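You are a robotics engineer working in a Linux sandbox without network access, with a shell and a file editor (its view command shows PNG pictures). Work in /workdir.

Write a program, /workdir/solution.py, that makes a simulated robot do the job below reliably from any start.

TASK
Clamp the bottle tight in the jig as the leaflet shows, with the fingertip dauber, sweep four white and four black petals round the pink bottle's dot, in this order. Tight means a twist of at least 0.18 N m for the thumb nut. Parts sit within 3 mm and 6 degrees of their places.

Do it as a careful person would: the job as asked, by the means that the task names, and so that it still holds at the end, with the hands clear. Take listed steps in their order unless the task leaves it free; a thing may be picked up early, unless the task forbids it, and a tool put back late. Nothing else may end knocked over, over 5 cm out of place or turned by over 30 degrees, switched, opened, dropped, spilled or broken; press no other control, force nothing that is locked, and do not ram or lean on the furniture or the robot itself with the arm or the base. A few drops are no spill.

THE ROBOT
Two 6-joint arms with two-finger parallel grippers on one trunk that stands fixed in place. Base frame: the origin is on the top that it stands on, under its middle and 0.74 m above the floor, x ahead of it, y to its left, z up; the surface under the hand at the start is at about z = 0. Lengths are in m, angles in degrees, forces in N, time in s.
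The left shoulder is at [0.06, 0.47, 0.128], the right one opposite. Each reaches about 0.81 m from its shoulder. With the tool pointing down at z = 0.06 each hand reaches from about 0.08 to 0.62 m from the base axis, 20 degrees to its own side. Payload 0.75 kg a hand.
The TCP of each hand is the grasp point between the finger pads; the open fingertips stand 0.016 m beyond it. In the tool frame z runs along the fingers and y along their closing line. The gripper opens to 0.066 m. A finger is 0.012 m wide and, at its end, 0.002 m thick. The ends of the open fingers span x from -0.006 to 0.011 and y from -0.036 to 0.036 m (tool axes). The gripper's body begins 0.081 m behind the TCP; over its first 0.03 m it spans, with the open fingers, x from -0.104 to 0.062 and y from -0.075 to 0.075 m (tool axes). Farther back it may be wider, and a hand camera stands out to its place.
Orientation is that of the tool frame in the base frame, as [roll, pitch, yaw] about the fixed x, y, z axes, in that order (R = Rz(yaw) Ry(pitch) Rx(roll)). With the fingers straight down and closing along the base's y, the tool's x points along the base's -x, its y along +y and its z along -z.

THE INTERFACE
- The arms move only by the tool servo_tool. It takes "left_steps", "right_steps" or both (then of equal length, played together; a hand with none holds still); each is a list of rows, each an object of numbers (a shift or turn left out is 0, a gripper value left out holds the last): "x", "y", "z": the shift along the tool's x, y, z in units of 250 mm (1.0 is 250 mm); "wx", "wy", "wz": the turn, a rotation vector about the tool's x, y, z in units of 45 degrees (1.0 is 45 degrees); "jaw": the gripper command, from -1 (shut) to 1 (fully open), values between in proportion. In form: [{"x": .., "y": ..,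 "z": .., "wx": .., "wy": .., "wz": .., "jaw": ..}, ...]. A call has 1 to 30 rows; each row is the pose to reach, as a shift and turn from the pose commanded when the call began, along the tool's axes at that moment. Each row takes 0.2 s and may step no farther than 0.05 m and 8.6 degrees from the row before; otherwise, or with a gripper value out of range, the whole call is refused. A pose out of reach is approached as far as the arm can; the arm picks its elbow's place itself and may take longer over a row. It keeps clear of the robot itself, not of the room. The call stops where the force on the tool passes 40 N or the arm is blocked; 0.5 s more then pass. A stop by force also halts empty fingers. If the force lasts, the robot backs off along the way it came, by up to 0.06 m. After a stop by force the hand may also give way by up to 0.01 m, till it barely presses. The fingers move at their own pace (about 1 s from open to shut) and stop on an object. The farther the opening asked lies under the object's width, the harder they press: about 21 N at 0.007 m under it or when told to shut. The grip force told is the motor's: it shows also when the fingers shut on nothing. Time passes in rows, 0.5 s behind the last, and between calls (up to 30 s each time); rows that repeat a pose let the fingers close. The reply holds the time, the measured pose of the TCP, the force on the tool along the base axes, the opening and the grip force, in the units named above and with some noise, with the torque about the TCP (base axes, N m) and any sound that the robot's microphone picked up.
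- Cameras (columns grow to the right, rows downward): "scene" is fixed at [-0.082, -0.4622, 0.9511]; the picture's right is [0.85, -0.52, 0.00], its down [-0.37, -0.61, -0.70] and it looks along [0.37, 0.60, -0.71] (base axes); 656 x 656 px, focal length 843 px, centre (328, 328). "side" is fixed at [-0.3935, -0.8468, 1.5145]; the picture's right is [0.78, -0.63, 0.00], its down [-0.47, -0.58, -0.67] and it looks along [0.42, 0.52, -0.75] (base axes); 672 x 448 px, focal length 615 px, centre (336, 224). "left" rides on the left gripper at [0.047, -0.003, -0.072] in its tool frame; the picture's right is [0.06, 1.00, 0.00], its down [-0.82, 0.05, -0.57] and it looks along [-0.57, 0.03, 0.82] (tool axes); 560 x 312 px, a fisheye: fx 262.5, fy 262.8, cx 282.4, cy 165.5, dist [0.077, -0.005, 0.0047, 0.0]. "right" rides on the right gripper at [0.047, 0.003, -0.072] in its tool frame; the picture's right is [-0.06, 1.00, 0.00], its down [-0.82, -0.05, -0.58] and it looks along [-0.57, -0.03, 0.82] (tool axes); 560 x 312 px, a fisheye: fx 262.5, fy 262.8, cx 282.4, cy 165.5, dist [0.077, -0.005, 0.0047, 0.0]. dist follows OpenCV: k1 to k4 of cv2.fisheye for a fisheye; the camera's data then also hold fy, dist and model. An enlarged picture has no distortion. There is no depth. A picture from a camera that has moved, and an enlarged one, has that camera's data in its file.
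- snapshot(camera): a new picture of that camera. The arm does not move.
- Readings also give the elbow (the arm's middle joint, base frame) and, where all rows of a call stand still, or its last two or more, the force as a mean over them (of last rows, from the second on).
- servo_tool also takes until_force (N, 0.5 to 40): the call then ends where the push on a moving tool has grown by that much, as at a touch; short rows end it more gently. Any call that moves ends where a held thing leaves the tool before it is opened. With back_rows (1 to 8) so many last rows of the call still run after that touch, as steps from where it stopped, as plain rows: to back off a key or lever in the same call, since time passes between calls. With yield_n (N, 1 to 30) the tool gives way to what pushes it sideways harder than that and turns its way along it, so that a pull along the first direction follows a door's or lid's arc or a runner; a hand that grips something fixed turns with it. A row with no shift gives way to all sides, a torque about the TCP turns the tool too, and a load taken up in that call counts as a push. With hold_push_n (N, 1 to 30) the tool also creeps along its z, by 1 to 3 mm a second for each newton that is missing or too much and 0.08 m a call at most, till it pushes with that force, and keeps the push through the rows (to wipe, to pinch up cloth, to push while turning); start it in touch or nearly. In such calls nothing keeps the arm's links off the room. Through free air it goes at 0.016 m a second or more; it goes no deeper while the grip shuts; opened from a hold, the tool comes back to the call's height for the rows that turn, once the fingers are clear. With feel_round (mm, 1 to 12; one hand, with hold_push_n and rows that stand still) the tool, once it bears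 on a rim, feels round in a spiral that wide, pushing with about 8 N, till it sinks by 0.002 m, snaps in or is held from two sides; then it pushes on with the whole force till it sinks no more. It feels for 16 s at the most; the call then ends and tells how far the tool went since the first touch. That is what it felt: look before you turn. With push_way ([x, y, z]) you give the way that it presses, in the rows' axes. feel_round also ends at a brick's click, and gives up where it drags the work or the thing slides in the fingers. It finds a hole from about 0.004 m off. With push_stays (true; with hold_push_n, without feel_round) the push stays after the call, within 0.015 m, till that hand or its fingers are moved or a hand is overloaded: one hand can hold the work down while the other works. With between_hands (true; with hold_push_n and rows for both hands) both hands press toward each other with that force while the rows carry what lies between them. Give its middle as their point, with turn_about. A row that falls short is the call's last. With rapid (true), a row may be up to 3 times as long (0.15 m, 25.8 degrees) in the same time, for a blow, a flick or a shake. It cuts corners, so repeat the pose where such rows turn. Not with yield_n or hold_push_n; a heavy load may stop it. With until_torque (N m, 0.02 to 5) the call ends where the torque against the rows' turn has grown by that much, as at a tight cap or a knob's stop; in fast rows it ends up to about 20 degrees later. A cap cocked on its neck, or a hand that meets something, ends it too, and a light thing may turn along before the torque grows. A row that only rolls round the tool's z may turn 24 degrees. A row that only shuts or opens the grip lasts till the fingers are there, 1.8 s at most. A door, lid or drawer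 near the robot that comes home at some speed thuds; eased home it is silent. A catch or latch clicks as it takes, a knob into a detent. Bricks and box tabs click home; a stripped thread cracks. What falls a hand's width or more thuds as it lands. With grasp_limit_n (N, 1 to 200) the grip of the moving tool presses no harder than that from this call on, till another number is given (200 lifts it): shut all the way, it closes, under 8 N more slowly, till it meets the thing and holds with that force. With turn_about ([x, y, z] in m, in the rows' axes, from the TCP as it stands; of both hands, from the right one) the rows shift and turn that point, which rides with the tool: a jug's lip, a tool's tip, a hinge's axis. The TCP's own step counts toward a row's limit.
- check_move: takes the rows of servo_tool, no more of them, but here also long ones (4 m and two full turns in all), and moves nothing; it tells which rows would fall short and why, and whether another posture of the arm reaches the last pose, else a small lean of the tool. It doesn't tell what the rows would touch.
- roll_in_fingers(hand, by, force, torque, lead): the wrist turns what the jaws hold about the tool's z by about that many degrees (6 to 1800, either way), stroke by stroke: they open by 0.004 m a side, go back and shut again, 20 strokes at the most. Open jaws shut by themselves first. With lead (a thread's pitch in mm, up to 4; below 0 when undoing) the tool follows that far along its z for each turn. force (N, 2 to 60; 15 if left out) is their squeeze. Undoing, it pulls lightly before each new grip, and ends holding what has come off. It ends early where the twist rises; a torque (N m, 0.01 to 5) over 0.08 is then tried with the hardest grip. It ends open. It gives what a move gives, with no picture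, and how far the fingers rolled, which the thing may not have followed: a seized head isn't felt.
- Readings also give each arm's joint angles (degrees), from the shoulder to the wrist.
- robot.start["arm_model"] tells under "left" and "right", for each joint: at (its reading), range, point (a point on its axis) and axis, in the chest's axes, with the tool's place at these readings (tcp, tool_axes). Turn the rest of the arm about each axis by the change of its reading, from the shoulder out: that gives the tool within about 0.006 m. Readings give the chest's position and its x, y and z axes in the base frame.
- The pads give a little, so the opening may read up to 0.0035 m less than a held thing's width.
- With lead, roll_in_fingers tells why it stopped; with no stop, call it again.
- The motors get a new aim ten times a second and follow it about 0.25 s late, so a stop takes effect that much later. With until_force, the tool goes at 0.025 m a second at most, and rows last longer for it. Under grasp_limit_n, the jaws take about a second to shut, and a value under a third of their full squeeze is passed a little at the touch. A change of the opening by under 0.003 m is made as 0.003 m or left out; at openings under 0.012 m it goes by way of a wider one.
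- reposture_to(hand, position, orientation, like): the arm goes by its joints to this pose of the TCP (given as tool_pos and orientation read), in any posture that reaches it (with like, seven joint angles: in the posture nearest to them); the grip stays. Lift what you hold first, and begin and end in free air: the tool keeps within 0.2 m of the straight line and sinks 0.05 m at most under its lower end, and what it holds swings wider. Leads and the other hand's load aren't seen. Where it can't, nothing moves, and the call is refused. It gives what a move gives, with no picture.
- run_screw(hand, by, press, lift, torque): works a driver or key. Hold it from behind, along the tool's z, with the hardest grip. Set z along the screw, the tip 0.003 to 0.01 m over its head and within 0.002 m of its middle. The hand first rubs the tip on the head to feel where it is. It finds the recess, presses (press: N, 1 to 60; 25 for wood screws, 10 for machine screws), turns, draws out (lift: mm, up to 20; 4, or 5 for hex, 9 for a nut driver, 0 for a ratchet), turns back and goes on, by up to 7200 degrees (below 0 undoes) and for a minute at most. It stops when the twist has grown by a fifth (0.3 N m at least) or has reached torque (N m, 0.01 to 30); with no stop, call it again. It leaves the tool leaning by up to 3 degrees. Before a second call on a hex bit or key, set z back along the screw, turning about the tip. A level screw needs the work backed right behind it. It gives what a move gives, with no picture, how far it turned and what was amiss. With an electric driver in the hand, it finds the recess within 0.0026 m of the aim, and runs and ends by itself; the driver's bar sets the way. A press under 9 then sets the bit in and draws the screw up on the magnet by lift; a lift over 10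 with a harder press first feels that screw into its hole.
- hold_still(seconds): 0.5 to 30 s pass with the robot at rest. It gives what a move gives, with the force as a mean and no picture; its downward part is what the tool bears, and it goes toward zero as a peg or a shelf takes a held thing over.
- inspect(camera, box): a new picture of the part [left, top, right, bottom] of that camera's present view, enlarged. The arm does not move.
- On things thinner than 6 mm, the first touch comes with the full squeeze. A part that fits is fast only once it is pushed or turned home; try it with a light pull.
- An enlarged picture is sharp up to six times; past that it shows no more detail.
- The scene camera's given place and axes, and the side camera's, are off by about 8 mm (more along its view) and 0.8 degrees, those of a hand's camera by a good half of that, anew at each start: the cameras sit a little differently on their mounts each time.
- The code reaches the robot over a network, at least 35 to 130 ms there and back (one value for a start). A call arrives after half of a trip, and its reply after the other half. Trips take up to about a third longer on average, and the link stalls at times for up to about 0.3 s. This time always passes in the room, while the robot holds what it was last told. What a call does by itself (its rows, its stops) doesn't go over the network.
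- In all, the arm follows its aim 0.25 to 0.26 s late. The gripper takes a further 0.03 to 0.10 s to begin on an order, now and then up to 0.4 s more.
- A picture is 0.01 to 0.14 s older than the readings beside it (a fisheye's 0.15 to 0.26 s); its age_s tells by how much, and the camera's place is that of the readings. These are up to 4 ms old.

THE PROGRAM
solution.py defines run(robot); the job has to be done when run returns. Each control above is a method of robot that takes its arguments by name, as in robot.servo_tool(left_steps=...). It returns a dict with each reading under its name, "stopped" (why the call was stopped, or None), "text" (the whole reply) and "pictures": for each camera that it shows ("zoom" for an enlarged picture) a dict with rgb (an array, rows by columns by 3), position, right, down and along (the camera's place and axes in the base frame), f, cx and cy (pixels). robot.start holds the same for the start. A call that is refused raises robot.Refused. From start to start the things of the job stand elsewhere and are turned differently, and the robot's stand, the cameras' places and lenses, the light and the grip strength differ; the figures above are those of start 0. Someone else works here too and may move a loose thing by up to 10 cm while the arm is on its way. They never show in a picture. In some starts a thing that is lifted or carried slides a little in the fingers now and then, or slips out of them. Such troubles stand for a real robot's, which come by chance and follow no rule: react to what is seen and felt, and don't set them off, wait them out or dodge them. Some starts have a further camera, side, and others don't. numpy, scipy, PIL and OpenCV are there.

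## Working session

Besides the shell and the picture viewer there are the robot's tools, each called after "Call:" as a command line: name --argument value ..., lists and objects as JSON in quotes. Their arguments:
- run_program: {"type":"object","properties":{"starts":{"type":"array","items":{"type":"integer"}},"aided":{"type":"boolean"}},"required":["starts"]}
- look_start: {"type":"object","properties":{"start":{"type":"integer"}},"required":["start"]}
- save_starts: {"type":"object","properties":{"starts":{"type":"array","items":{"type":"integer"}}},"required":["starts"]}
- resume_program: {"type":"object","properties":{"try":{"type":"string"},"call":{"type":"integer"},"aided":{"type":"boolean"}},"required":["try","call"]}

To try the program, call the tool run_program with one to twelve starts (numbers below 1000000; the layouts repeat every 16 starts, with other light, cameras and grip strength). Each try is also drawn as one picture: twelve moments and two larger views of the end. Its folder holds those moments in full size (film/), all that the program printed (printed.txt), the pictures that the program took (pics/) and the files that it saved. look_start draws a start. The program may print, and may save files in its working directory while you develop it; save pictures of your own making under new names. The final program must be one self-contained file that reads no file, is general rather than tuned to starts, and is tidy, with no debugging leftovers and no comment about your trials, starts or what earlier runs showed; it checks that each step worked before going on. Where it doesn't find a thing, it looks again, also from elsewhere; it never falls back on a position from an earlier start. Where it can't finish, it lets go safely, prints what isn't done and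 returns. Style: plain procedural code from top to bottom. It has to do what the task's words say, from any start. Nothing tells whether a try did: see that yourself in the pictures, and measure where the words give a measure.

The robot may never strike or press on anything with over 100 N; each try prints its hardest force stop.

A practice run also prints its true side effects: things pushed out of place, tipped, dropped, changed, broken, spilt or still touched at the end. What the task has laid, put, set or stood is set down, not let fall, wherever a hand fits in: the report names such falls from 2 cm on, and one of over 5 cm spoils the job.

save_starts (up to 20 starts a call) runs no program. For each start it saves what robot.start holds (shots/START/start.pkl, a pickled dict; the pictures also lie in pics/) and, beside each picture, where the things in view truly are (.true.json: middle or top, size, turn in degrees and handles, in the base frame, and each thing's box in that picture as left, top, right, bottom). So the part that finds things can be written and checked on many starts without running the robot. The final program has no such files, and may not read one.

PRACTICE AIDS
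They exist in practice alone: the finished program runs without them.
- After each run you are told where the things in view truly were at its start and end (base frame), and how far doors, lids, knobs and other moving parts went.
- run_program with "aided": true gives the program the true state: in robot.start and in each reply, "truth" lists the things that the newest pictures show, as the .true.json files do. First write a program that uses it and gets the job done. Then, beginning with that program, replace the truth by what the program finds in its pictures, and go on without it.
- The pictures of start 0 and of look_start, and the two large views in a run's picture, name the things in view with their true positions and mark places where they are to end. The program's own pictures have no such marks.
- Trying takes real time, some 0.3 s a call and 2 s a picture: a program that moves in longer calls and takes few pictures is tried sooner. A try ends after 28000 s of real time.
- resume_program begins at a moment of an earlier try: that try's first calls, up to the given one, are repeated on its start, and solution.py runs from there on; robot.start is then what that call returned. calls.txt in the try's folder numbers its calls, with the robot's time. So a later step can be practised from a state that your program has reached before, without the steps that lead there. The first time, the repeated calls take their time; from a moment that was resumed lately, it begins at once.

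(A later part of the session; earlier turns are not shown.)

```bash
cd /workdir; cat src/d_arm.py src/e_plan.py src/f_look.py
```

```text
# ---------------------------------------------------------------- the arms

JOINTS = [0, 1, 3, 4, 5, 6]            # the third of the seven readings belongs to no joint
DOWN = pose(R=np.diag([-1.0, 1.0, -1.0]))
FULL_OPENING = 66.0
WRIST_REACH = 0.597                    # from the shoulder, with the elbow still a little bent
TIPS = shift(3.9 * MM, 0, 15.5 * MM)   # the point between the fingertips, in the tool's frame
# What is unknown about an arm: six joint offsets (degrees), the sag of shoulder, elbow and
# wrist (degrees per N m), and the place of its foot beside the jig (mm).
ERROR_SPREAD = np.r_[2.0, 2.0, 2.0, 3.0, 3.0, 3.0, 0.2, 0.4, 1.0, 1.0, 20.0, 20.0, 1.0]


class Failed(Exception):
    """A step of the job could not be done."""


def new_arm(robot, side):
    first = robot.start
    arm = {"robot": robot, "side": side, "model": first["arm_model"][side], "errors": np.zeros(len(ERROR_SPREAD)),
           "error_doubt": np.diag(ERROR_SPREAD ** 2), "sightings": [], "fix": np.zeros(6), "load": None,
           "chest": pose(first["chest position"], np.array(first["chest axes"]).T)}
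    note(arm, first)
    arm["mount"] = inv(arm["read"]) @ prepare(first["pictures"][side])["told"]
    arm["home"] = arm["angles"]
    arm["foot"] = carry(arm["chest"], arm["model"]["point"][0]) * [1, 1, 0]
    return arm


def note(arm, reply):
    side = arm["side"]
    arm["reply"] = reply
    arm["read"] = pose(reply[side + "_tool_pos"],
                       Rotation.from_euler("xyz", reply[side + "_orientation"], degrees=True).as_matrix())
    arm["angles"] = np.array(reply[side + "_joint angles"])[JOINTS]
    arm["opening"] = reply[side + "_opening"] / MM
    arm["force"] = np.array(reply.get(side + "_mean force", reply[side + "_force"]))
    return reply


def forward(arm, angles):
    """Tool poses, joint axes and points on them, for rows of six joint angles."""
    model, angles = arm["model"], np.atleast_2d(angles)
    T = np.tile(arm["chest"], (len(angles), 1, 1))
    axes, points = [], []
    for column, k in enumerate(JOINTS):
        axis, point = unit(np.array(model["axis"][k])), np.array(model["point"][k])
        axes.append(T[:, :3, :3] @ axis)
        points.append(T[:, :3, :3] @ point + T[:, :3, 3])
        step = np.tile(np.eye(4), (len(angles), 1, 1))
        step[:, :3, :3] = Rotation.from_rotvec(np.outer(angles[:, column] - model["at"][k], axis) * DEG).as_matrix()
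        step[:, :3, 3] = point - step[:, :3, :3] @ point
        T = T @ step
    tool = pose(model["tcp"], Rotation.from_matrix(np.array(model["tool_axes"]).T).as_matrix())
    return T @ tool, np.stack(axes, 1), np.stack(points, 1)


def warp(arm, angles, errors):
    """Transforms from the tool's pose as read to its true pose, for rows of joint angles."""
    tools, axes, points = forward(arm, angles)
    hand = tools[:, :3, :3] @ [-0.015, 0, -0.11] + tools[:, :3, 3]
    masses = ((0.8, (points[:, 1] + points[:, 2]) / 2, 1), (0.9, (points[:, 2] + points[:, 4]) / 2, 2), (0.75, hand, 4))
    bent = np.atleast_2d(angles) + errors[:6]
    for joint, sag in zip((1, 2, 3, 4), errors[6:10]):
        for mass, middle, last in masses:
            if joint <= last:
                bent[:, joint] += sag * (np.cross(middle - points[:, joint], [0, 0, -9.8 * mass]) * axes[:, joint]).sum(1)
    return pose(errors[10:] * MM) @ forward(arm, bent)[0] @ np.linalg.inv(tools)


def true_pose(arm, angles):
    return warp(arm, angles, arm["errors"])[0] @ forward(arm, angles)[0][0]


def hand_pose(arm):
    """Where the tool truly is: the reading, corrected by the calibration and by the last look."""
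    T = warp(arm, arm["angles"], arm["errors"])[0] @ arm["read"]
    return pose(T[:3, 3] + arm["fix"][:3], Rotation.from_rotvec(arm["fix"][3:]).as_matrix() @ T[:3, :3])


def correct(arm, true):
    """Takes over a true pose of the tool that was seen in a picture."""
    T = warp(arm, arm["angles"], arm["errors"])[0] @ arm["read"]
    arm["fix"] = np.r_[true[:3, 3] - T[:3, 3], to_vector(true @ inv(T))[3:]]


def pose_doubt(arm):
    """Covariance of the tool's true pose, in its own frame."""
    base = warp(arm, arm["angles"], arm["errors"])[0] @ arm["read"]
    rates = np.stack([to_vector(inv(base) @ warp(arm, arm["angles"], arm["errors"] + 0.01 * step)[0] @ arm["read"])
                      for step in np.eye(len(ERROR_SPREAD))], 1) / 0.01
    return rates @ arm["error_doubt"] @ rates.T + np.diag(spread(1.0, 0.3) ** 2)


def calibrate(arm):
    """Fits the arm's errors to all the tool poses that were seen against the jig."""
    angles, reads, trues, weights = (np.array(column) for column in zip(*arm["sightings"]))

    def misses(errors):
        gaps = np.linalg.inv(trues) @ warp(arm, angles, errors) @ reads
        gaps = np.c_[gaps[:, :3, 3], Rotation.from_matrix(gaps[:, :3, :3]).as_rotvec()]
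        return np.r_[np.einsum("kij,kj->ki", weights, gaps).ravel(), errors / ERROR_SPREAD]

    result = least_squares(misses, arm["errors"], loss="soft_l1", f_scale=2.0)
    arm["errors"], arm["error_doubt"] = result.x, np.linalg.inv(result.jac.T @ result.jac)


def joint_rates(arm, angles):
    """How the tool shifts and turns, in the base's axes, for each degree of each joint."""
    tools, axes, points = forward(arm, angles)
    return np.r_[np.cross(axes[0], tools[0, :3, 3] - points[0]).T, axes[0].T] * DEG


def in_range(arm, angles):
    """Which rows of joint angles are well within the joints' ranges and the arm's reach."""
    low, high = np.array(arm["model"]["range"])[JOINTS].T
    points = forward(arm, angles)[2]
    inside = ((angles > low + 3) & (angles < high - 3)).all(-1)
    return inside & (np.linalg.norm(points[:, 4] - points[:, 1], axis=1) < WRIST_REACH)


def angles_for(arm, target):
    """Joint angles that put the tool at a true pose with the elbow up, or None if it is out of reach."""
    bearing = np.arctan2(*(target[:3, 3] - 0.19 * target[:3, 2] - arm["foot"])[1::-1]) / DEG
    angles = np.array([arm["model"]["axis"][0][2] * bearing, 10.0, 100.0, 0.0, 70.0, 0.0])
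    tools, axes, _ = forward(arm, angles)
    angles[5] = wrap(heading(inv(tools[0]) @ target) * np.sign(axes[0, 5] @ tools[0, :3, 2]))
    for _ in range(20):
        tool = true_pose(arm, angles)
        gap = np.r_[target[:3, 3] - tool[:3, 3], to_vector(target @ inv(tool))[3:]]
        if np.abs(gap).max() < 1e-4:
            angles[5] = wrap(angles[5])
            return angles if in_range(arm, angles)[0] else None
        rates = joint_rates(arm, angles)
        step = np.linalg.solve(rates.T @ rates + 1e-9 * np.eye(6), rates.T @ gap)
        angles = angles + step * min(1, 25 / np.abs(step).max())
    return None


def row(step, jaw=None):
    values = dict(zip(("x", "y", "z", "wx", "wy", "wz"), map(float, np.r_[step[:3] / 0.25, step[3:] / DEG / 45])))
    return values if jaw is None else {**values, "jaw": jaw}


def play(arm, rows, **options):
    """Plays rows. Unless options ask for a stop, a stop means that the hand has met or lost something."""
    try:
        reply = note(arm, arm["robot"].servo_tool(**{arm["side"] + "_steps": rows}, **options))
    except arm["robot"].Refused as refusal:
        raise Failed("a move of the %s arm was refused: %s" % (arm["side"], refusal))
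    if reply["stopped"] and not options:
        raise Failed("the %s arm %s" % (arm["side"], reply["stopped"].split(";")[0]))
    return reply


def follow(arm, path, rest=1, **options):
    """Plays tool poses, given relative to the present one, in as few calls as they need."""
    path, origin = list(path) + [path[-1]] * rest, np.eye(4)
    for first in range(0, len(path), 30):
        reply = play(arm, [row(to_vector(inv(origin) @ T)) for T in path[first:first + 30]], **options)
        origin = path[first:first + 30][-1]
        if reply["stopped"]:
            break
    return reply


def eased(step, pace=20.0, spin=6.0):
    """Shares of a step, row by row, that start and end gently: pace mm and spin degrees a row at most."""
    count = int(np.ceil(1.3 * max(np.linalg.norm(step[:3]) / MM / pace, np.linalg.norm(step[3:]) / DEG / spin, 0.1)))
    s = np.arange(1, count + 1) / count
    return s - 0.3 * np.sin(2 * np.pi * s) / (2 * np.pi)


def glide(arm, target, pace=20.0, rest=1, **options):
    """A straight move to a true pose near by."""
    step = to_vector(inv(hand_pose(arm)) @ target)
    return follow(arm, [from_vector(step * s) for s in eased(step, pace)], rest, **options)


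def settle(arm, target, mm=(1.0, 1.0, 2.0), degrees=0.7, tries=12, point=np.eye(4)):
    """Nudges a point that rides with the tool to a true pose; the joints stick, so it takes many small steps."""
    for count in range(tries + 1):
        now = hand_pose(arm) @ point
        gap = np.r_[target[:3, 3] - now[:3, 3], to_vector(target @ inv(now))[3:]]
        if (np.abs(to_vector(inv(target) @ now)) <= spread(np.array(mm), np.array(degrees))).all():
            return True
        if count < tries:
            gap *= np.r_[0.55, 0.55, 0.8, 0.5, 0.5, 0.5] if count else 0.8
            aim = pose(now[:3, 3] + gap[:3], Rotation.from_rotvec(gap[3:]).as_matrix() @ now[:3, :3])
            glide(arm, aim @ inv(point), rest=0)
    return False


def set_opening(arm, millimetres, rows=1, **options):
    jaw = float(np.clip(2 * millimetres / FULL_OPENING - 1, -1, 1))
    return play(arm, [{"jaw": jaw}] * rows, **options)


# ---------------------------------------------------------------- keeping clear

ROOMY = 0.02      # the distance from everything that long moves keep


def finger_solids(opening, grow):
    sections = (((8.9, -1), (0, 2), 15.5), ((20, -21), (5, 26), -39), ((26, -28), (6, 34), -52), ((20, -28), (8, 34), -80))
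    return [solid([(x, side * (opening / 2 + y), z) for xs, ys, z in piece for x in xs for y in ys], grow)
            for side in (1, -1) for piece in (sections[:2], sections[1:])]


@cache
def hand_skin(opening):
    """Points on the fingers, the rail, the camera, the mount opposite it and the wrist, in the tool's frame."""
    body = (((-28, 26), (-75, 75), (-115, -81)), ((35, 62), (-12, 12), (-88, -64)),
            ((-104, -55), (-23, 23), (-140, -98)), ((-32, 32), (-35, 35), (-230, -115)))
    return np.concatenate([skin(finger_solids(opening, 0), 6), skin([block(*ranges) for ranges in body], 13)])


def distance_to(things, clouds):
    """For each cloud of points, its least distance from the things' solids; below zero where it reaches into one."""
    least = np.full(len(clouds), ROOMY + 0.025)
    points, owners = clouds.reshape(-1, 3), np.repeat(np.arange(len(clouds)), clouds.shape[1])
    low, high = points.min(0), points.max(0)
    for thing in things:
        for body in thing["shape"]["solids"]:
            corners = carry(thing["pose"], body["corners"])
            start, end = corners.min(0) - least.max(), corners.max(0) + least.max()
            if (start < high).all() and (end > low).all():
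                near = ((points > start) & (points < end)).all(1)
                gaps = carry(inv(thing["pose"]), points[near]) @ body["planes"][:, :3].T + body["planes"][:, 3]
                np.minimum.at(least, owners[near], gaps.max(1))
    return least


def obstacles(arm, room, *spared):
    """All that stands on the table, but for the held part and the spared ones."""
    parts = [part for part in room["parts"] if not any(part is other for other in (arm["load"], *spared))]
    return [room["jig"]] + room["racks"] + parts


def off_foot(points):
    """How far points, given from the arm's foot, are from the space that the robot keeps free round that foot."""
    radius, height = np.hypot(points[..., 0], points[..., 1]), points[..., 2]
    return np.minimum(np.maximum(radius - 0.106, height - 0.076), np.maximum(radius - 0.068, height - 0.17)).min(-1)


def clearance(arm, room, angles, things, opening, cargo=None):
    """For rows of joint angles, how far the hand, points that it carries and the arm's links are from everything."""
    tools, axes, points = forward(arm, angles)
    true = warp(arm, angles, arm["errors"]) @ tools
    own = hand_skin(round(opening))
    hand = (own if cargo is None else np.concatenate([own, cargo])) @ true[:, :3, :3].transpose(0, 2, 1) + true[:, None, :3, 3]
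    own = own @ tools[:, :3, :3].transpose(0, 2, 1) + tools[:, None, :3, 3]
    shoulder, elbow, wrist = points[:, 1], points[:, 2], points[:, 4]
    knee = shoulder + Rotation.from_rotvec(-11.3 * DEG * axes[:, 1]).apply(elbow - shoulder)
    links = np.concatenate([np.linspace(shoulder, knee, 16, axis=1), np.linspace(elbow, wrist, 12, axis=1)], 1)
    upper_arm = np.linalg.norm(own[:, ::5, None] - links[:, None, :12:2], axis=-1).min((1, 2)) - 0.05
    foot_error = arm["errors"][10:] * MM
    return np.min([distance_to(things + room["walls"], hand), distance_to(room["walls"], links + foot_error) - 0.022,
                   hand[..., 2].min(1) + 0.007, upper_arm, off_foot(own - arm["foot"]),
                   off_foot(hand - arm["foot"] - foot_error) + 0.008], 0)


def cargo_of(arm):
    return carry(arm["grip"], arm["load"]["kind"]["skin"]) if arm["load"] else None


def swing(arm, goal, pace=28.0):
    """A move in which all joints turn evenly to the goal's angles."""
    fine = forward(arm, np.linspace(arm["angles"], goal, 21))[0]
    length, twist = (20 * max(np.linalg.norm(to_vector(inv(a) @ b)[part]) for a, b in zip(fine, fine[1:]))
                     for part in (slice(3), slice(3, 6)))
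    shares = eased(np.r_[length, 0, 0, twist, 0, 0], pace if length > 0.08 else pace / 3, 8.0)
    arm["fix"] = np.zeros(6)
    follow(arm, inv(fine[0]) @ forward(arm, arm["angles"] + np.outer(shares, goal - arm["angles"]))[0])


def stations(a, b):
    """Joint angles at short intervals on an even move."""
    return np.linspace(a, b, int(np.abs(b - a)[:5].max() / 1.5 + abs(b - a)[5] / 8) + 3)


def way_out(arm, start, hub, measure):
    """Joint angles on the roomiest short way from start to the hub, found step by step on a lattice."""
    moves = np.array([move for move in product((-1, 0, 1), (-1, 0, 1), (0, 1)) if any(move)])
    least = min(measure(start)[0] - 0.0015, 0.003)
    hub = np.r_[hub[:5], start[5]]
    queue, visited = [(0.0, 0.0, (0, 0, 0), [tuple(start)])], set()
    while queue and len(visited) < 500:
        _, cost, cell, way = heappop(queue)
        if cell not in visited:
            visited.add(cell)
            here = np.array(way[-1])
            if measure(here)[0] > ROOMY and measure(stations(here, hub)).min() > ROOMY:
                return np.array(way + [hub])
            steps = np.linalg.solve(joint_rates(arm, here), np.c_[moves * 0.012, 0 * moves].T).T * [1, 1, 1, 1, 1, 0]
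            gaps = np.minimum(measure(here + steps / 2), measure(here + steps))
            costs = cost + np.linalg.norm(moves, axis=1) * (1 + 4 * (1 - gaps / ROOMY).clip(0) ** 2)
            remaining = np.linalg.norm(forward(arm, here + steps)[0][:, :3, 3] - forward(arm, hub)[0][0, :3, 3], axis=1)
            for k in np.flatnonzero((gaps > least) & in_range(arm, here + steps)):
                heappush(queue, (costs[k] + 2 * remaining[k] / 0.012, costs[k], tuple(cell + moves[k]),
                                 way + [tuple(here + steps[k])]))
    raise Failed("the %s arm finds no clear way" % arm["side"])


def find_way(arm, room, goal):
    """Joint angles to pass on a clear way to the goal: by a hub in free air, with all short cuts that are as safe."""
    things, cargo = obstacles(arm, room), cargo_of(arm)

    def measure(angles):
        return clearance(arm, room, angles, things, arm["opening"], cargo)

    if measure(stations(arm["angles"], goal)).min() > ROOMY:
        return [goal]
    inward = unit(room["jig"]["pose"][:3, 3] - arm["foot"])
    hub = angles_for(arm, pose(arm["foot"] + 0.33 * inward + [0, 0, 0.25]) @ DOWN)
    way = np.concatenate([way_out(arm, arm["angles"], hub, measure), way_out(arm, goal, hub, measure)[::-1]])
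    gaps, passed = measure(way).clip(None, ROOMY), [0]
    while passed[-1] < len(way) - 1:
        for k in range(len(way) - 1, passed[-1], -1):
            cut = stations(way[passed[-1]], way[k])
            nearest = np.linalg.norm(cut[:, None, :3] - way[passed[-1]:k + 1, :3], axis=-1).argmin(1)
            if k == passed[-1] + 1 or (measure(cut) > gaps[passed[-1] + nearest] - 0.002).all():
                passed.append(k)
                break
    debug("way with", len(passed) - 2, "vias; gaps", gaps[passed] / MM)
    return way[passed[1:]]


def travel(arm, room, target, pace=28.0):
    """Goes to a true pose on a clear way."""
    goal = angles_for(arm, target)
    if goal is None:
        raise Failed("a pose is out of the %s arm's reach" % arm["side"])
    for angles in find_way(arm, room, goal):
        swing(arm, angles, pace)


def go_home(arm, room):
    for angles in find_way(arm, room, arm["home"]):
        swing(arm, angles)

# ---------------------------------------------------------------- looking with a hand's camera

def finger_edges(opening):
    """The edges of the two fingers that the hand's camera sees, in the tool's frame."""
    lines = (((8.9, -0.1, 15.5), (-1, -0.1, 15.5), 0.6), ((-1, -0.1, 15.5), (-14, 3.5, -20), 1.5),
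             ((8.9, 1.8, 15.5), (15.2, 15.6, -16), 1.5))
    return [stroke(*[(x, side * (opening / 2 + y), z) for x, y, z in (a, b)], pitch)
            for side in (1, -1) for a, b, pitch in lines]


def snapshot(arm):
    return prepare(arm["robot"].snapshot(camera=arm["side"])["pictures"][arm["side"]])


def enlarged(arm, wide, points, margin=12):
    """An enlarged picture of the part of the hand camera's view that holds these points."""
    pixels = project(wide, carry(inv(hand_pose(arm) @ arm["mount"]), points))
    rows, columns = wide["rgb"].shape[:2]
    low, high = (np.clip(end, 0, [columns, rows]) for end in (pixels.min(0), pixels.max(0)))
    half = np.clip((high - low).max() / 2 + margin, 50, 150)
    middle = np.clip((low + high) / 2, half, [columns - half, rows - half])
    box = [int(value) for value in np.r_[middle - half, middle + half]]
    return prepare(arm["robot"].inspect(camera=arm["side"], box=box)["pictures"]["zoom"])


def own_blockers(arm, tool):
    """What hides the view from the hand itself: the fingers, and what they hold."""
    blockers = [placed(shape([], finger_solids(arm["opening"], 1.0)), tool)]
    if arm["load"]:
        blockers.append(placed(arm["load"]["shape"], tool @ arm["grip"]))
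    return blockers


def find_mount(arm):
    """Finds the camera's place on the hand from how it sees the open and half-open fingers."""
    told = None
    for opening in (FULL_OPENING, 36.0, FULL_OPENING):
        set_opening(arm, opening, 4)
        wide = snapshot(arm)
        fingers = placed(shape(finger_edges(arm["opening"]), []), np.eye(4))
        if told is None:
            told, doubt = inv(arm["read"]) @ wide["told"], np.diag(spread(np.array([4, 4, 6]), 0.35) ** 2)
            A = transfer(told)
            arm["mount"] = inv(search(wide, told, fingers, [], A @ doubt @ A.T, 5000)) @ told
            arm["mount"] = pose(fit([wide], arm["mount"], [fingers], doubt=doubt)[:3, 3], told[:3, :3])
        near = enlarged(arm, wide, carry(hand_pose(arm), fingers["shape"]["edges"][:, :3]), 0)
        arm["mount"] = fit([wide, near], arm["mount"], [fingers], doubt=doubt, reaches=(4, 3, 2, 2))
        doubt = wide["doubt"] + np.diag(spread(0.2, 0.05) ** 2)
    if fingers["match"] < 0.6:
        raise Failed("the %s camera does not make out its fingers" % arm["side"])


def camera_doubt(arm):
    A = transfer(inv(arm["mount"]))
    return A @ pose_doubt(arm) @ A.T


def sight_jig(arm, room, view, wide_search=False):
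    """Finds the tool's true pose from the jig's edges, and adds it to the arm's calibration."""
    jig, tool = room["jig"], hand_pose(arm)
    camera, doubt = tool @ arm["mount"], camera_doubt(arm)
    others = [part for part in room["parts"] if part is not arm["load"]]
    if wide_search:
        A = transfer(inv(jig["pose"]) @ camera)
        seen = search(view, camera, jig, own_blockers(arm, tool) + others, A @ doubt @ A.T, 4000)
        camera = jig["pose"] @ inv(seen) @ camera
    camera = fit([view], camera, [jig], own_blockers(arm, camera @ inv(arm["mount"])) + others, 4 * doubt, (5, 3, 2, 2))
    debug("jig match %.2f of %d" % (jig["match"], jig["count"]), to_vector(inv(tool) @ camera @ inv(arm["mount"])) / spread(1, 1))
    if jig["match"] < 0.75 or jig["count"] < (200 if wide_search else 60):
        return False
    A = transfer(arm["mount"])
    weight = np.linalg.cholesky(np.linalg.inv(A @ view["doubt"] @ A.T + np.diag(spread(0.5, 0.25) ** 2))).T
    arm["sightings"].append((arm["angles"], arm["read"], camera @ inv(arm["mount"]), weight))
    calibrate(arm)
    correct(arm, camera @ inv(arm["mount"]))
    return True


def sight_load(arm, room, view, mm=3.0, degrees=4.0, roll=0.0):
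    """Finds how the held part sits between the fingers. Returns whether it is there."""
    load = placed(arm["load"]["shape"], arm["grip"], (mm, 0.7 + roll / 10, mm), (1.5 + 0.6 * roll, degrees, 1.5))
    fingers = own_blockers(arm, np.eye(4))[:1] + [placed(thing["shape"], inv(hand_pose(arm)) @ thing["pose"])
                                                  for thing in obstacles(arm, room)]
    load["pose"] = search(view, arm["mount"], load, fingers, np.diag(load["spread"] ** 2), 800)
    fit([view], arm["mount"], [load], fingers, reaches=(4, 3, 2, 2))
    debug("load match %.2f of %d" % (load["match"], load["count"]), to_vector(inv(arm["grip"]) @ load["pose"]) / spread(1, 1))
    keep("load", view, arm["mount"], [load], fingers)
    if load["match"] > 0.6:
        arm["grip"] = load["pose"]
    return load["match"] > 0.6


def sight_part(arm, room, part, view, mm=6.0, degrees=5.0):
    """Finds a standing part near where it was last seen. Returns whether it is there."""
    tool = hand_pose(arm)
    blockers = own_blockers(arm, tool) + obstacles(arm, room, part)
    seen = placed(part["shape"], part["pose"], (mm, mm, 3), (0.7, 0.7, degrees))
    seen["pose"] = search(view, tool @ arm["mount"], seen, blockers, np.diag(seen["spread"] ** 2), 1200)
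    fit([view], tool @ arm["mount"], [seen], blockers, reaches=(4, 3, 2, 2))
    debug(part["kind"]["name"], "match %.2f of %d" % (seen["match"], seen["count"]), to_vector(inv(part["pose"]) @ seen["pose"]) / spread(1, 1))
    keep("part", view, tool @ arm["mount"], [seen], blockers)
    if seen["match"] > 0.65:
        part["pose"] = seen["pose"]
    return seen["match"] > 0.65


def aimed(arm, point, distance, yaw, lean=0.0, ahead=-16.0):
    """A tool pose that shows a point at this distance, so many degrees off the camera's axis."""
    R = (turn("z", yaw) @ turn("y", lean) @ DOWN)[:3, :3]
    sight = arm["mount"][:3, :3] @ [0, np.sin(ahead * DEG), np.cos(ahead * DEG)]
    return pose(np.asarray(point) - R @ (arm["mount"][:3, 3] + distance * sight), R)
```

```bash
cd /workdir; cat src/g_find.py src/g_survey.py src/j_paint.py
```

```text
# ---------------------------------------------------------------- finding the jig and calibrating on it

CELL = 0.003
MAP_X, MAP_Y = np.meshgrid(np.arange(-0.1, 0.8, CELL), np.arange(-0.8, 0.8, CELL))


def shown_at(view, image, points):
    """An image's values where these points of the room lie in its view, and which of them it shows."""
    points = carry(inv(view["camera"]), points)
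    pixels = project(view, points)
    return sample(image, pixels), in_frame(view, pixels) & (unit(points)[..., 2] > 0.4) & (sample(view["open"], pixels) > 0)


def level(z):
    return np.stack([MAP_X, MAP_Y, np.full_like(MAP_X, z)], -1)


def share(views, images, points):
    """The mean of the images' values at points, over the views that show them; a lone view counts less."""
    values, shown = map(np.array, zip(*[shown_at(view, image, points) for view, image in zip(views, images)]))
    return (values * shown).sum(0) / (shown.sum(0) + 0.3)


def find_flat(views, shape_of_thing, allowed=True):
    """The pose on the table at which the long edges of a flat thing's top suit the pictures best."""
    heights, counts = np.unique(shape_of_thing["edges"][:, 2], return_counts=True)
    edges = shape_of_thing["edges"][shape_of_thing["edges"][:, 2] == heights[counts.argmax()]][::4]
    laid_out = [shown_at(view, view["image"], level(edges[0, 2])) for view in views]
    maps = sum(edge_maps({"image": image}, 1) * shown for image, shown in laid_out) / (sum(shown for _, shown in laid_out) + 0.3)
    border = int(np.linalg.norm(edges[:, :2], axis=1).max() / CELL) + 2
    maps = np.pad(np.float32(maps * allowed), ((0, 0), (border, border), (border, border)))
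    rows, columns = MAP_X.shape
    results = []
    for yaw in range(0, 360, 2):
        R = turn("z", yaw)[:3, :3]
        cells, along = np.round(edges[:, :3] @ R.T / CELL).astype(int) + border, edges[:, 3:] @ R.T
        bins = np.round(np.arctan2(-along[:, 0], along[:, 1]) * 8 / np.pi).astype(int) % 8
        merit = sum(maps[k, v:v + rows, u:u + columns] for k, (u, v, _) in zip(bins, cells))
        best = np.unravel_index(merit.argmax(), merit.shape)
        results.append((merit[best], shift(MAP_X[best], MAP_Y[best]) @ turn("z", yaw)))
    return max(results, key=lambda result: result[0])[1]


def find_jig(robot):
    """The jig as one of the fixed cameras shows it."""
    for camera in [name for name in ("scene", "side") if name in robot.start["pictures"]] * 2:
        view = prepare(robot.snapshot(camera=camera)["pictures"][camera])
        jig = placed(jig_shape(), find_flat([view], jig_shape()), (30, 30, 0), (0, 0, 3))
        fit([view], view["told"], [jig], doubt=np.diag(spread(8, 0.8) ** 2))
        debug("jig by", camera, jig["match"], jig["pose"][:3, 3] / MM, heading(jig["pose"]))
        if jig["match"] > 0.55:
            return placed(jig["shape"], jig["pose"])
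    raise Failed("the jig was not found")


def jig_views(arm, room):
    """Joint angles at which the hand is above the jig and sees many of its edges, each with their number."""
    jig, lens, rng, views = room["jig"], prepare(arm["robot"].start["pictures"][arm["side"]]), np.random.default_rng(0), []
    for _ in range(250):
        point = carry(jig["pose"], [0, rng.uniform(-0.15, 0.15), 0.018])
        bearing = np.arctan2(*(point - arm["foot"])[1::-1]) / DEG
        tool = aimed(arm, point, rng.uniform(0.24, 0.36), bearing + rng.uniform(-120, 120), rng.uniform(-25, 25))
        tool = pose(tool[:3, 3]) @ turn("z", bearing) @ turn("y", rng.uniform(-15, 10)) @ turn("z", -bearing) @ pose(R=tool[:3, :3])
        above = carry(inv(jig["pose"]), tool[:3, 3])
        angles = angles_for(arm, tool) if abs(above[0]) < 0.11 and above[2] > 0.18 else None
        if angles is not None and angles[1] > -12:
            count = len(visible_edges(lens, tool @ arm["mount"], jig, own_blockers(arm, tool)))
            if count > 330:
                views.append((angles, count))
    return views


def calibrate_on_jig(arm, room):
    """Looks at the jig from many postures, each as unlike the earlier ones as can be."""
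    views, visited = jig_views(arm, room), []
    debug(len(views), "jig views")
    while views and len(visited) < 14 and len(arm["sightings"]) < 7:
        if arm["sightings"]:
            merits = [min(np.linalg.norm((angles - other) * [1, 1, 1, 1, 1, 0.4]) for other in visited)
                      for angles, _ in views]
        else:
            merits = [count for _, count in views]
        angles, _ = views.pop(int(np.argmax(merits)))
        for station in find_way(arm, room, angles):
            swing(arm, station)
        if not visited:
            find_mount(arm)
        visited.append(angles)
        view = snapshot(arm)
        sight_jig(arm, room, view, wide_search=True)
        record("calib", arm, view)
    debug("errors", arm["errors"])
    if len(arm["sightings"]) < 4:
        raise Failed("the %s camera does not make out the jig" % arm["side"])

# ---------------------------------------------------------------- surveying the table

# Places to look from: degrees inward from straight ahead of an arm's foot, distance from it, and the hand's lean.
NEAR_FAN = ((82, 0.27, 25), (62, 0.27, 25), (42, 0.27, 25), (22, 0.27, 25), (2, 0.27, 25))
FAR_FAN = ((5, 0.39, 10), (16, 0.4, -10), (28, 0.41, 10), (42, 0.41, -10), (52, 0.42, 10))


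def blot(view, image, thing):
    """Clears the pixels of an image that a thing takes up in the view."""
    for body in thing["shape"]["solids"]:
        pixels = project(view, carry(inv(view["camera"]) @ thing["pose"], skin([body], 5)))
        cv2.fillConvexPoly(image, cv2.convexHull(pixels.round().astype(np.int32)), 0)


def with_tones(arm, view):
    """Adds to a hand camera's view where it truly was, what the hand hides, and its colours beside the wood's."""
    view["camera"], view["blockers"] = hand_pose(arm) @ arm["mount"], own_blockers(arm, hand_pose(arm))
    for blocker in view["blockers"]:
        blot(view, view["open"], blocker)
    tones = view["image"] @ np.float32([[1 / 3, 1, 0], [1 / 3, -1, 1], [1 / 3, 0, -1]])
    warm = (view["open"] > 0) & (tones[..., 2] > 0) & (np.abs(tones[..., 1] + tones[..., 2] - 0.6) < 0.3)
    view["tones"] = tones - np.median(tones[warm], 0)
    return view


def of_colour(view, colour):
    """How surely, from 0 to 1, each pixel lies within a colour's ranges."""
    low, high = np.float32(colour).T
    return np.clip(0.5 + np.minimum(view["tones"] - low, high - view["tones"]) / np.float32([0.2, 0.06, 0.06]), 0, 1).min(-1)


def look_round(arm, room, fan, aside=0.0):
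    """Views of the table from a fan of high places; aside, in degrees, gives other places than the usual ones."""
    views, inward = [], -np.sign(arm["foot"][1])
    for bearing, radius, lean in fan:
        place = pose(arm["foot"] + arm["errors"][10:] * MM) @ turn("z", inward * (bearing + aside))
        travel(arm, room, place @ shift(radius, 0, 0.25) @ turn("z", -2 * inward * aside) @ turn("y", lean) @ DOWN)
        view = snapshot(arm)
        sight_jig(arm, room, view)
        views.append(with_tones(arm, view))
        record("survey", arm, views[-1], jig=room["jig"]["pose"], foot=arm["foot"])
    return views


def find_walls(views):
    """The cards that lean at the back of the table and the wall at its left, from where the wood ends in something pale."""
    paper, wood = (share(views, [of_colour(view, colour) for view in views], level(0)) for colour in (PAPER, WOOD))
    votes = paper - 3 * (wood > 0.5)
    back, left = (np.cumsum(np.flip(votes, axis), axis) for axis in (1, 0))
    walled = left.max(0) > 20
    wall = np.median(MAP_Y[::-1, 0][left.argmax(0)][walled]) / MM if walled.sum() > 30 else 900.0
    solids = [block((-600, 1000), (wall - margin, 1000), (z, 1000)) for margin, z in ((0, -10), (47, 250))]
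    ys = MAP_Y[:, 0] / MM
    feet = np.where((back.max(1) > 5) & (ys < wall - 10), MAP_X[0, ::-1][back.argmax(1)], MAP_X.max()) / MM
    feet, first = grey_opening(median_filter(feet, 9), 61), 0
    for k in range(8, len(feet)):
        if k == len(feet) - 1 or (k - first >= 8 and np.ptp(feet[first:k + 1]) > 7):
            foot = feet[first:k].min() - 2
            solids.append(solid([(x, y, z) for x, z in ((foot, 0), (foot + 65, 280), (1000, 0), (1000, 280))
                                 for y in (ys[first] - 3, ys[k] + 3)]))
            first = k
    return [placed(shape([], solids), np.eye(4))]


def refine(views, thing, blockers):
    """Fits a standing thing's edges in each view that shows it, and takes their middle. Returns how many views agree."""
    poses = []
    for view in views:
        camera, hiding = view["camera"], view["blockers"] + blockers
        seen = placed(thing["shape"], thing["pose"], (7, 7, 0), (1, 1, 5))
        facing_eye = ~hidden(camera[:3, 3], carry(seen["pose"], outline(seen, camera[:3, 3])[:, :3]), [seen])
        if len(visible_edges(view, camera, seen, hiding)) > 0.7 * facing_eye.sum():
            seen["pose"] = search(view, camera, seen, hiding, np.diag(seen["spread"] ** 2), 400)
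            fit([view], camera, [seen], hiding, reaches=(3, 2, 2))
            if seen["match"] > 0.75:
                poses.append(to_vector(inv(thing["pose"]) @ seen["pose"]))
    if not poses:
        return 0
    middle = np.median(poses, 0)
    thing["pose"] = thing["pose"] @ from_vector(middle * [1, 1, 0, 0, 0, 1])
    return (np.linalg.norm((poses - middle)[:, :3], axis=1) < 4 * MM).sum()


def covers(thing, points, margin):
    """Which points lie over a thing, within a margin."""
    corners = np.concatenate([body["corners"] for body in thing["shape"]["solids"]])[:, :2]
    points = carry(inv(thing["pose"]), points)[..., :2]
    return ((points > corners.min(0) - margin) & (points < corners.max(0) + margin)).all(-1)


def find_rack(views, room):
    rack = placed(rack_shape(), find_flat(views, rack_shape(), open_table(room)))
    return [rack] if refine(views, rack, []) else []


def open_table(room):
    """The cells of the map that are ahead of the robot, and neither on the jig nor behind a wall."""
    cells = level(0.001)
    free = ~covers(room["jig"], cells, 0.004) & (MAP_X > 0.03) & (np.hypot(MAP_X, MAP_Y) > 0.1)
    for body in room["walls"][0]["shape"]["solids"]:
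        free &= (cells @ body["planes"][:, :3].T + body["planes"][:, 3]).max(-1) > 0
    return free


def find_parts(views, room, sort, count):
    """Up to so many upright parts of a sort: the places where the views agree on its colour and on its edges."""
    images = [of_colour(view, sort["colour"]) for view in views]
    points = sort["skin"][np.random.default_rng(0).permutation(len(sort["skin"]))[:70]]
    size, table, found = np.linalg.norm(points[:, :2], axis=1).max(), open_table(room), []
    for (view, image), part in product(zip(views, images), room["parts"]):
        if part["kind"] is sort:
            blot(view, image, part)

    def merit(tries, _=None):
        return share(views, images, points @ tries[:, :3, :3].transpose(0, 2, 1) + tries[:, None, :3, 3]).mean(1)

    while len(found) < count + 3 and sum(score > 0.75 for score, _ in found) < count:
        evidence = share(views, images, level(sort["height"] + np.percentile(points[:, 2], 70)))
        evidence = (cv2.GaussianBlur(evidence, (0, 0), 1.5) - cv2.GaussianBlur(evidence, (0, 0), size / CELL + 3)) * table
        cell = np.unravel_index(evidence.argmax(), evidence.shape)
        if evidence[cell] < 0.15:
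            break
        T = climb(shift(MAP_X[cell], MAP_Y[cell], sort["height"]), np.diag([size / 2, size / 2, 0, 0, 0, 2]) ** 2, merit, 700)
        if any(covers(rack, T[:3, 3], 0) for rack in room["racks"]):
            T = shift(z=RACK_FLOOR * MM) @ T
        part = {**placed(sort["shape"], T), "kind": sort}
        agreeing = refine(views, part, room["parts"]) if merit(T[None])[0] > 0.3 else 0
        found.append((merit(T[None])[0] + 0.1 * min(agreeing, 3) if agreeing else 0, part))
        debug("   ", sort["name"], where(room, part["pose"])[[0, 1, 2, 5]], "peak %.2f colour %.2f" % (evidence[cell], merit(T[None])[0]), "views", agreeing)
        table &= ~covers(part, level(0), 0.005) & (np.hypot(MAP_X - MAP_X[cell], MAP_Y - MAP_Y[cell]) > 0.015)
        for view, image in zip(views, images):
            blot(view, image, part)
    return [part for score, part in sorted(found, key=lambda entry: -entry[0])[:count] if score > 0.5]


def find_paints(views, middle, reach):
    """The palette's big white and big black blob of paint within reach of a place, or None."""
    x, y = np.meshgrid(*[np.arange(-reach, reach, MM) + centre for centre in middle[:2]])
    cells, peaks = np.stack([x, y, np.full_like(x, 12 * MM)], -1), []
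    for colour, radius in ((WHITE, 9.5), (BLACK, 7)):
        seen = share(views, [of_colour(view, colour) for view in views], cells)
        round_spot = cv2.GaussianBlur(seen, (0, 0), 0.6 * radius) - cv2.GaussianBlur(seen, (0, 0), 1.2 * radius)
        tops = (round_spot == cv2.dilate(round_spot, np.ones((11, 11)))) & (round_spot > 0.12)
        peaks.append(list(zip(round_spot[tops], cells[tops])))
    pairs = [(white * black, {"white": a, "black": b}) for (white, a), (black, b) in product(*peaks)
             if 0.044 < np.linalg.norm(a - b) < 0.058 and white * black > 0.07]
    debug("    paints", [(round(float(v), 3), p["white"][:2] / MM, p["black"][:2] / MM) for v, p in sorted(pairs, key=lambda pair: -pair[0])[:3]])
    return max(pairs, key=lambda pair: pair[0])[1] if pairs else None


def find_loose(arm, room, fan, needed, views=()):
    """Finds anew the needed parts that are not on the jig or in the hand; where some are missing, looks from other places.

    Returns the views.
    """
    kept = [part for part in room["parts"] if part is arm["load"] or covers(room["jig"], part["pose"][:3, 3], 0)
            or not any(part["kind"] is sort for sort, _ in needed)]
    views = list(views)
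    for aside in (0, 10):
        if aside or not views:
            views += look_round(arm, room, fan, aside)
        room["parts"], missing = list(kept), []
        for sort, count in needed:
            count -= sum(part["kind"] is sort for part in kept)
            found = find_parts(views, room, sort, count) if count else []
            room["parts"] += found
            missing += [sort["name"]] * (count - len(found))
        if not missing:
            return views
    raise Failed("not found standing on the table: " + ", ".join(missing))

# ---------------------------------------------------------------- the dauber

DAUBER_GRIP = grip_pose(0, 38, -28)
DAUBER_SEAT = (0, 0, 4 * MM)    # where its tip stands in the block


def facing(arm, point):
    """The upright dauber's pose with its tip at a point, turned so that the hand leans toward the arm's foot."""
    return pose(point) @ turn("z", np.arctan2(*(arm["foot"] - point)[1::-1]) / DEG)


def take_dauber(arm, room):
    """Draws the dauber out of its block, which is found under it."""
    dauber = next(part for part in room["parts"] if part["kind"] is HANDLE)
    holder = {**placed(HOLDER["shape"], shift(*dauber["pose"][:2, 3])), "kind": HOLDER}
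    set_opening(arm, 34, 4)
    travel(arm, room, facing(arm, dauber["pose"][:3, 3]) @ shift(0.04, 0, 0.03) @ DAUBER_GRIP)
    for way, mm, degrees in (((0.015, 0, 0.005), 6, 25), ((0, 0, 0), 2, 2)):
        view = snapshot(arm)
        if not sight_part(arm, room, holder, view, mm, degrees):
            raise Failed("the dauber's block is not where it was")
        dauber["pose"] = facing(arm, carry(holder["pose"], DAUBER_SEAT))
        if not sight_part(arm, room, dauber, view, 1, 0):
            raise Failed("the dauber is not seen in its block")
        glide(arm, facing(arm, dauber["pose"][:3, 3]) @ shift(*way) @ DAUBER_GRIP, 10)
    settle(arm, facing(arm, dauber["pose"][:3, 3]) @ DAUBER_GRIP, (1, 1, 1.5), 1.0)
    arm["grip"] = inv(hand_pose(arm)) @ dauber["pose"]
    set_opening(arm, 0, 3)
    debug("closed", arm["opening"])
    if not 11 < arm["opening"] < 20:
        raise Failed("the fingers missed the dauber")
    room["parts"] = [part for part in room["parts"] if part["kind"] is not HOLDER] + [holder]
    dauber.update(kind=DAUBER, shape=DAUBER["shape"])
    arm["load"] = dauber
    glide(arm, shift(z=0.05) @ hand_pose(arm), 6)
    check_load(arm, room, snapshot(arm))


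def put_dauber_back(arm, room):
    holder = next(part for part in room["parts"] if part["kind"] is HOLDER)
    put_in(arm, room, holder, inv(holder["pose"]) @ facing(arm, carry(holder["pose"], DAUBER_SEAT)), 30)


# ---------------------------------------------------------------- painting

BALL = shift(z=6 * MM)         # the middle of the dauber's round tip
BODY = 35.8 * MM               # the bottle's radius
PRESS = 2.0 * MM               # how far the tip's command lies under what it touches, for a good newton
FRICTION = 0.7
GIVE = np.array([[0.4, 0, -0.25], [0, 2.85, 0], [-0.25, 0, 1]])    # the arm's relative give: inward, sideways, upward


def ball(arm):
    return (hand_pose(arm) @ arm["grip"] @ BALL)[:3, 3]


def round_dot(dot, along, across, above=0.0):
    """Points over the bottle's side, from their distances along its surface from the dot."""
    angle = np.asarray(across) / BODY
    return carry(dot, np.stack([along + 0 * angle, (BODY + above) * np.sin(angle), (BODY + above) * np.cos(angle) - BODY], -1))


def creep(arm, point, elbow=0.4):
    """Sends the tip's command to a point and tilts the hand so that the elbow opens by at least so many degrees.

    The joints then keep sliding the same way and their friction stays the same, so that the
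    command's lead over the tip tells how hard it presses. Returns that lead.
    """
    aim, held = arm["aim"], inv(arm["grip"] @ BALL)
    inward = unit((arm["foot"] - aim[:3, 3]) * [1, 1, 0])
    tilted = Rotation.from_rotvec(np.outer([0, 1], np.cross(inward, [0, 0, DEG]))).as_matrix() @ aim[:3, :3]
    angles = [angles_for(arm, T @ held) for T in (aim, pose(point, tilted[0]), pose(point, tilted[1]))]
    if any(each is None for each in angles):
        raise Failed("the dauber's way is out of reach")
    before, level, leaning = angles
    tilt = max((before[2] - elbow - level[2]) / (leaning[2] - level[2]), 0.2)
    tools = forward(arm, np.array([before, level + tilt * (leaning - level)]))[0]
    play(arm, [row(to_vector(inv(tools[0]) @ tools[1]))])
    arm["aim"] = true_pose(arm, level + tilt * (leaning - level)) @ inv(held)
    return arm["aim"][:3, 3] - ball(arm)


def touch_down(arm, point, doubt):
    """Sets the tip's middle lightly down on a point whose height is known within doubt.

    Returns the lead that the command has in free air.
    """
    above = facing(arm, point) @ shift(0.008, 0, doubt + 0.013) @ turn("y", 9)
    settle(arm, above, (3, 3, 2), 1.5, point=arm["grip"] @ BALL)
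    arm["aim"] = hand_pose(arm) @ arm["grip"] @ BALL
    leads = [creep(arm, arm["aim"][:3, 3] - 0.004 * above[:3, 0], 2.0) for _ in range(2)][1:]
    for height in (6, 4, 2, 0):
        lead = np.r_[np.mean(leads[-2:], 0)[:2], np.mean(leads, 0)[2]]
        leads.append(creep(arm, point + lead + [0, 0, doubt + height * MM]))
    debug("leads", np.array(leads)[:, 2] / MM)
    lead = np.mean(leads[-4:], 0)
    while ball(arm)[2] > point[2] - doubt - 2 * MM:
        height = ball(arm)[2]
        creep(arm, np.r_[point[:2], height - PRESS] + lead)
        debug("   down", (ball(arm) - point) / MM, (arm["aim"][:3, 3] - ball(arm) - lead) / MM)
        if height - ball(arm)[2] < 0.8 * MM:
            return lead
    raise Failed("the dauber's tip meets nothing")


def sweep(arm, dot, radius, start, end):
    """Sweeps one petal, an arc round the dot. The arm is soft sideways: its command must run ahead by what it gives."""
    def arc(angle):
        place = radius * np.cos(angle * DEG), radius * np.sin(angle * DEG)
        point = round_dot(dot, *place, 6 * MM)
        return point, unit(point - round_dot(dot, *place))

    point, normal = arc(start)
    lead, axes = touch_down(arm, point, 3 * MM), facing(arm, point)[:3, :3]
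    sunk = min((ball(arm) - point) @ normal / normal[2], 1 * MM)
    stride, angle, extra = np.sign(end - start) * 2.2 * MM / radius / DEG, start, np.zeros(3)
    for _ in range(40):
        if (end - angle) / stride < 0.3:
            glide(arm, shift(z=0.03) @ hand_pose(arm), 15)
            return
        point, normal = arc(angle + stride)
        way = arc(angle + 1.4 * stride)[0] - ball(arm)
        way = unit(way - (way @ normal) * normal)
        push = FRICTION * way - normal
        ahead = axes @ (GIVE @ axes.T @ (PRESS * push / -push[2]) + [0, 0.8 * MM * way @ axes[:, 1], 0])
        now = creep(arm, point + lead + ahead + extra + [0, 0, sunk])
        miss = point - ball(arm)
        height = -miss @ normal / normal[2]
        sunk = min(sunk, (sunk + height) / 2) if height < sunk else sunk - 0.3 * max(height - sunk - 0.5 * MM, 0)
        extra += 0.4 * (miss + [0, 0, height]) * [1, 1, 0]
        local = carry(inv(dot), ball(arm))
        across = BODY * np.arctan2(local[1], local[2] + BODY)
        angle += wrap(np.arctan2(across, local[0]) / DEG - angle)
        debug("  r %.1f a %.0f h %.1f" % (np.hypot(local[0], across) / MM, angle, height / MM), "extra", extra @ axes / MM, "lead", (now - lead) @ axes / MM)
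    raise Failed("the dauber does not get along its petal")


def look_past_dauber(arm, room, point, aside=0.04):
    """A view of a point from beside it, with the dauber upright and measured afresh."""
    travel(arm, room, facing(arm, point) @ shift(0.04, aside, 0.05) @ inv(arm["grip"]))
    view = snapshot(arm)
    for _ in range(2):
        check_load(arm, room, view)
    sight_jig(arm, room, view)
    return with_tones(arm, view)


def tip_tones(arm, view):
    """The lightness, redness and yellowness of the dauber's tip."""
    middle = (inv(arm["mount"]) @ arm["grip"] @ BALL)[:3, 3]
    offsets = np.array(list(product((-2.5 * MM, 0, 2.5 * MM), repeat=3)))
    return np.median(sample(view["tones"], project(view, middle + offsets)), 0)


def dip(arm, room, paint):
    """Loads the dauber's tip from a blob on the palette, which is looked for afresh."""
    view = look_past_dauber(arm, room, room["paints"][paint] + [0, 0, 0.01], 0.04 if paint == "black" else -0.04)
    debug("tip before", tip_tones(arm, view));record("pal", arm, view, grip=arm["grip"])
    paints = find_paints([view], room["paints"][paint], 0.13)
    if not paints:
        raise Failed("the palette is not where it was")
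    room["paints"] = paints
    point = paints[paint] + [0, 0, 8 * MM]
    glide(arm, facing(arm, point) @ shift(0.008, 0, 0.02) @ inv(arm["grip"]))
    touch_down(arm, point, 5 * MM)
    debug("dip", (ball(arm) - point) / MM)
    glide(arm, shift(z=0.04) @ hand_pose(arm), 15)


def unrolled(view, dot, reach):
    """The bottle's side round a dot, in cells of half a millimetre: distances along and across, tones and what is shown."""
    along, across = np.meshgrid(*[np.arange(-half, half, 0.5 * MM) for half in reach])
    return (along, across, *shown_at(view, view["tones"], round_dot(dot, along, across)))


def sight_dot(view, dot, reach):
    """The dot's frame, from the darkest spot on the bottle within reach (along, across) of a guess; None if there is none."""
    along, across, tones, shown = unrolled(view, dot, np.array(reach) + 0.012)
    light = tones[..., 0]
    dark = (cv2.GaussianBlur(light, (0, 0), 14) - cv2.GaussianBlur(light, (0, 0), 4)) * (cv2.erode(np.uint8(shown), np.ones((25, 25))) > 0)
    dark *= (np.abs(along) < reach[0]) & (np.abs(across) < reach[1])
    spot = np.array([along.flat[dark.argmax()], across.flat[dark.argmax()]])
    if dark.max() < 0.1:
        return None
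    for _ in range(3):
        near = np.hypot(along - spot[0], across - spot[1]) < 9 * MM
        weight = (np.percentile(light[near], 80) - 0.1 - light).clip(0) * near
        spot = np.array([(weight * along).sum(), (weight * across).sum()]) / weight.sum()
    debug("dot by", spot / MM, "darkness", dark.max())
    return dot @ shift(spot[0], 0, -BODY) @ turn("x", -spot[1] / BODY / DEG) @ shift(z=BODY)


PETALS = [("white", 16.3, *ends) for ends in ((-5, 95), (185, 85), (5, -95), (175, 275))]
PETALS += [("black", 12.5, *ends) for ends in ((-50, 50), (130, 230), (140, 40), (220, 320))]
```

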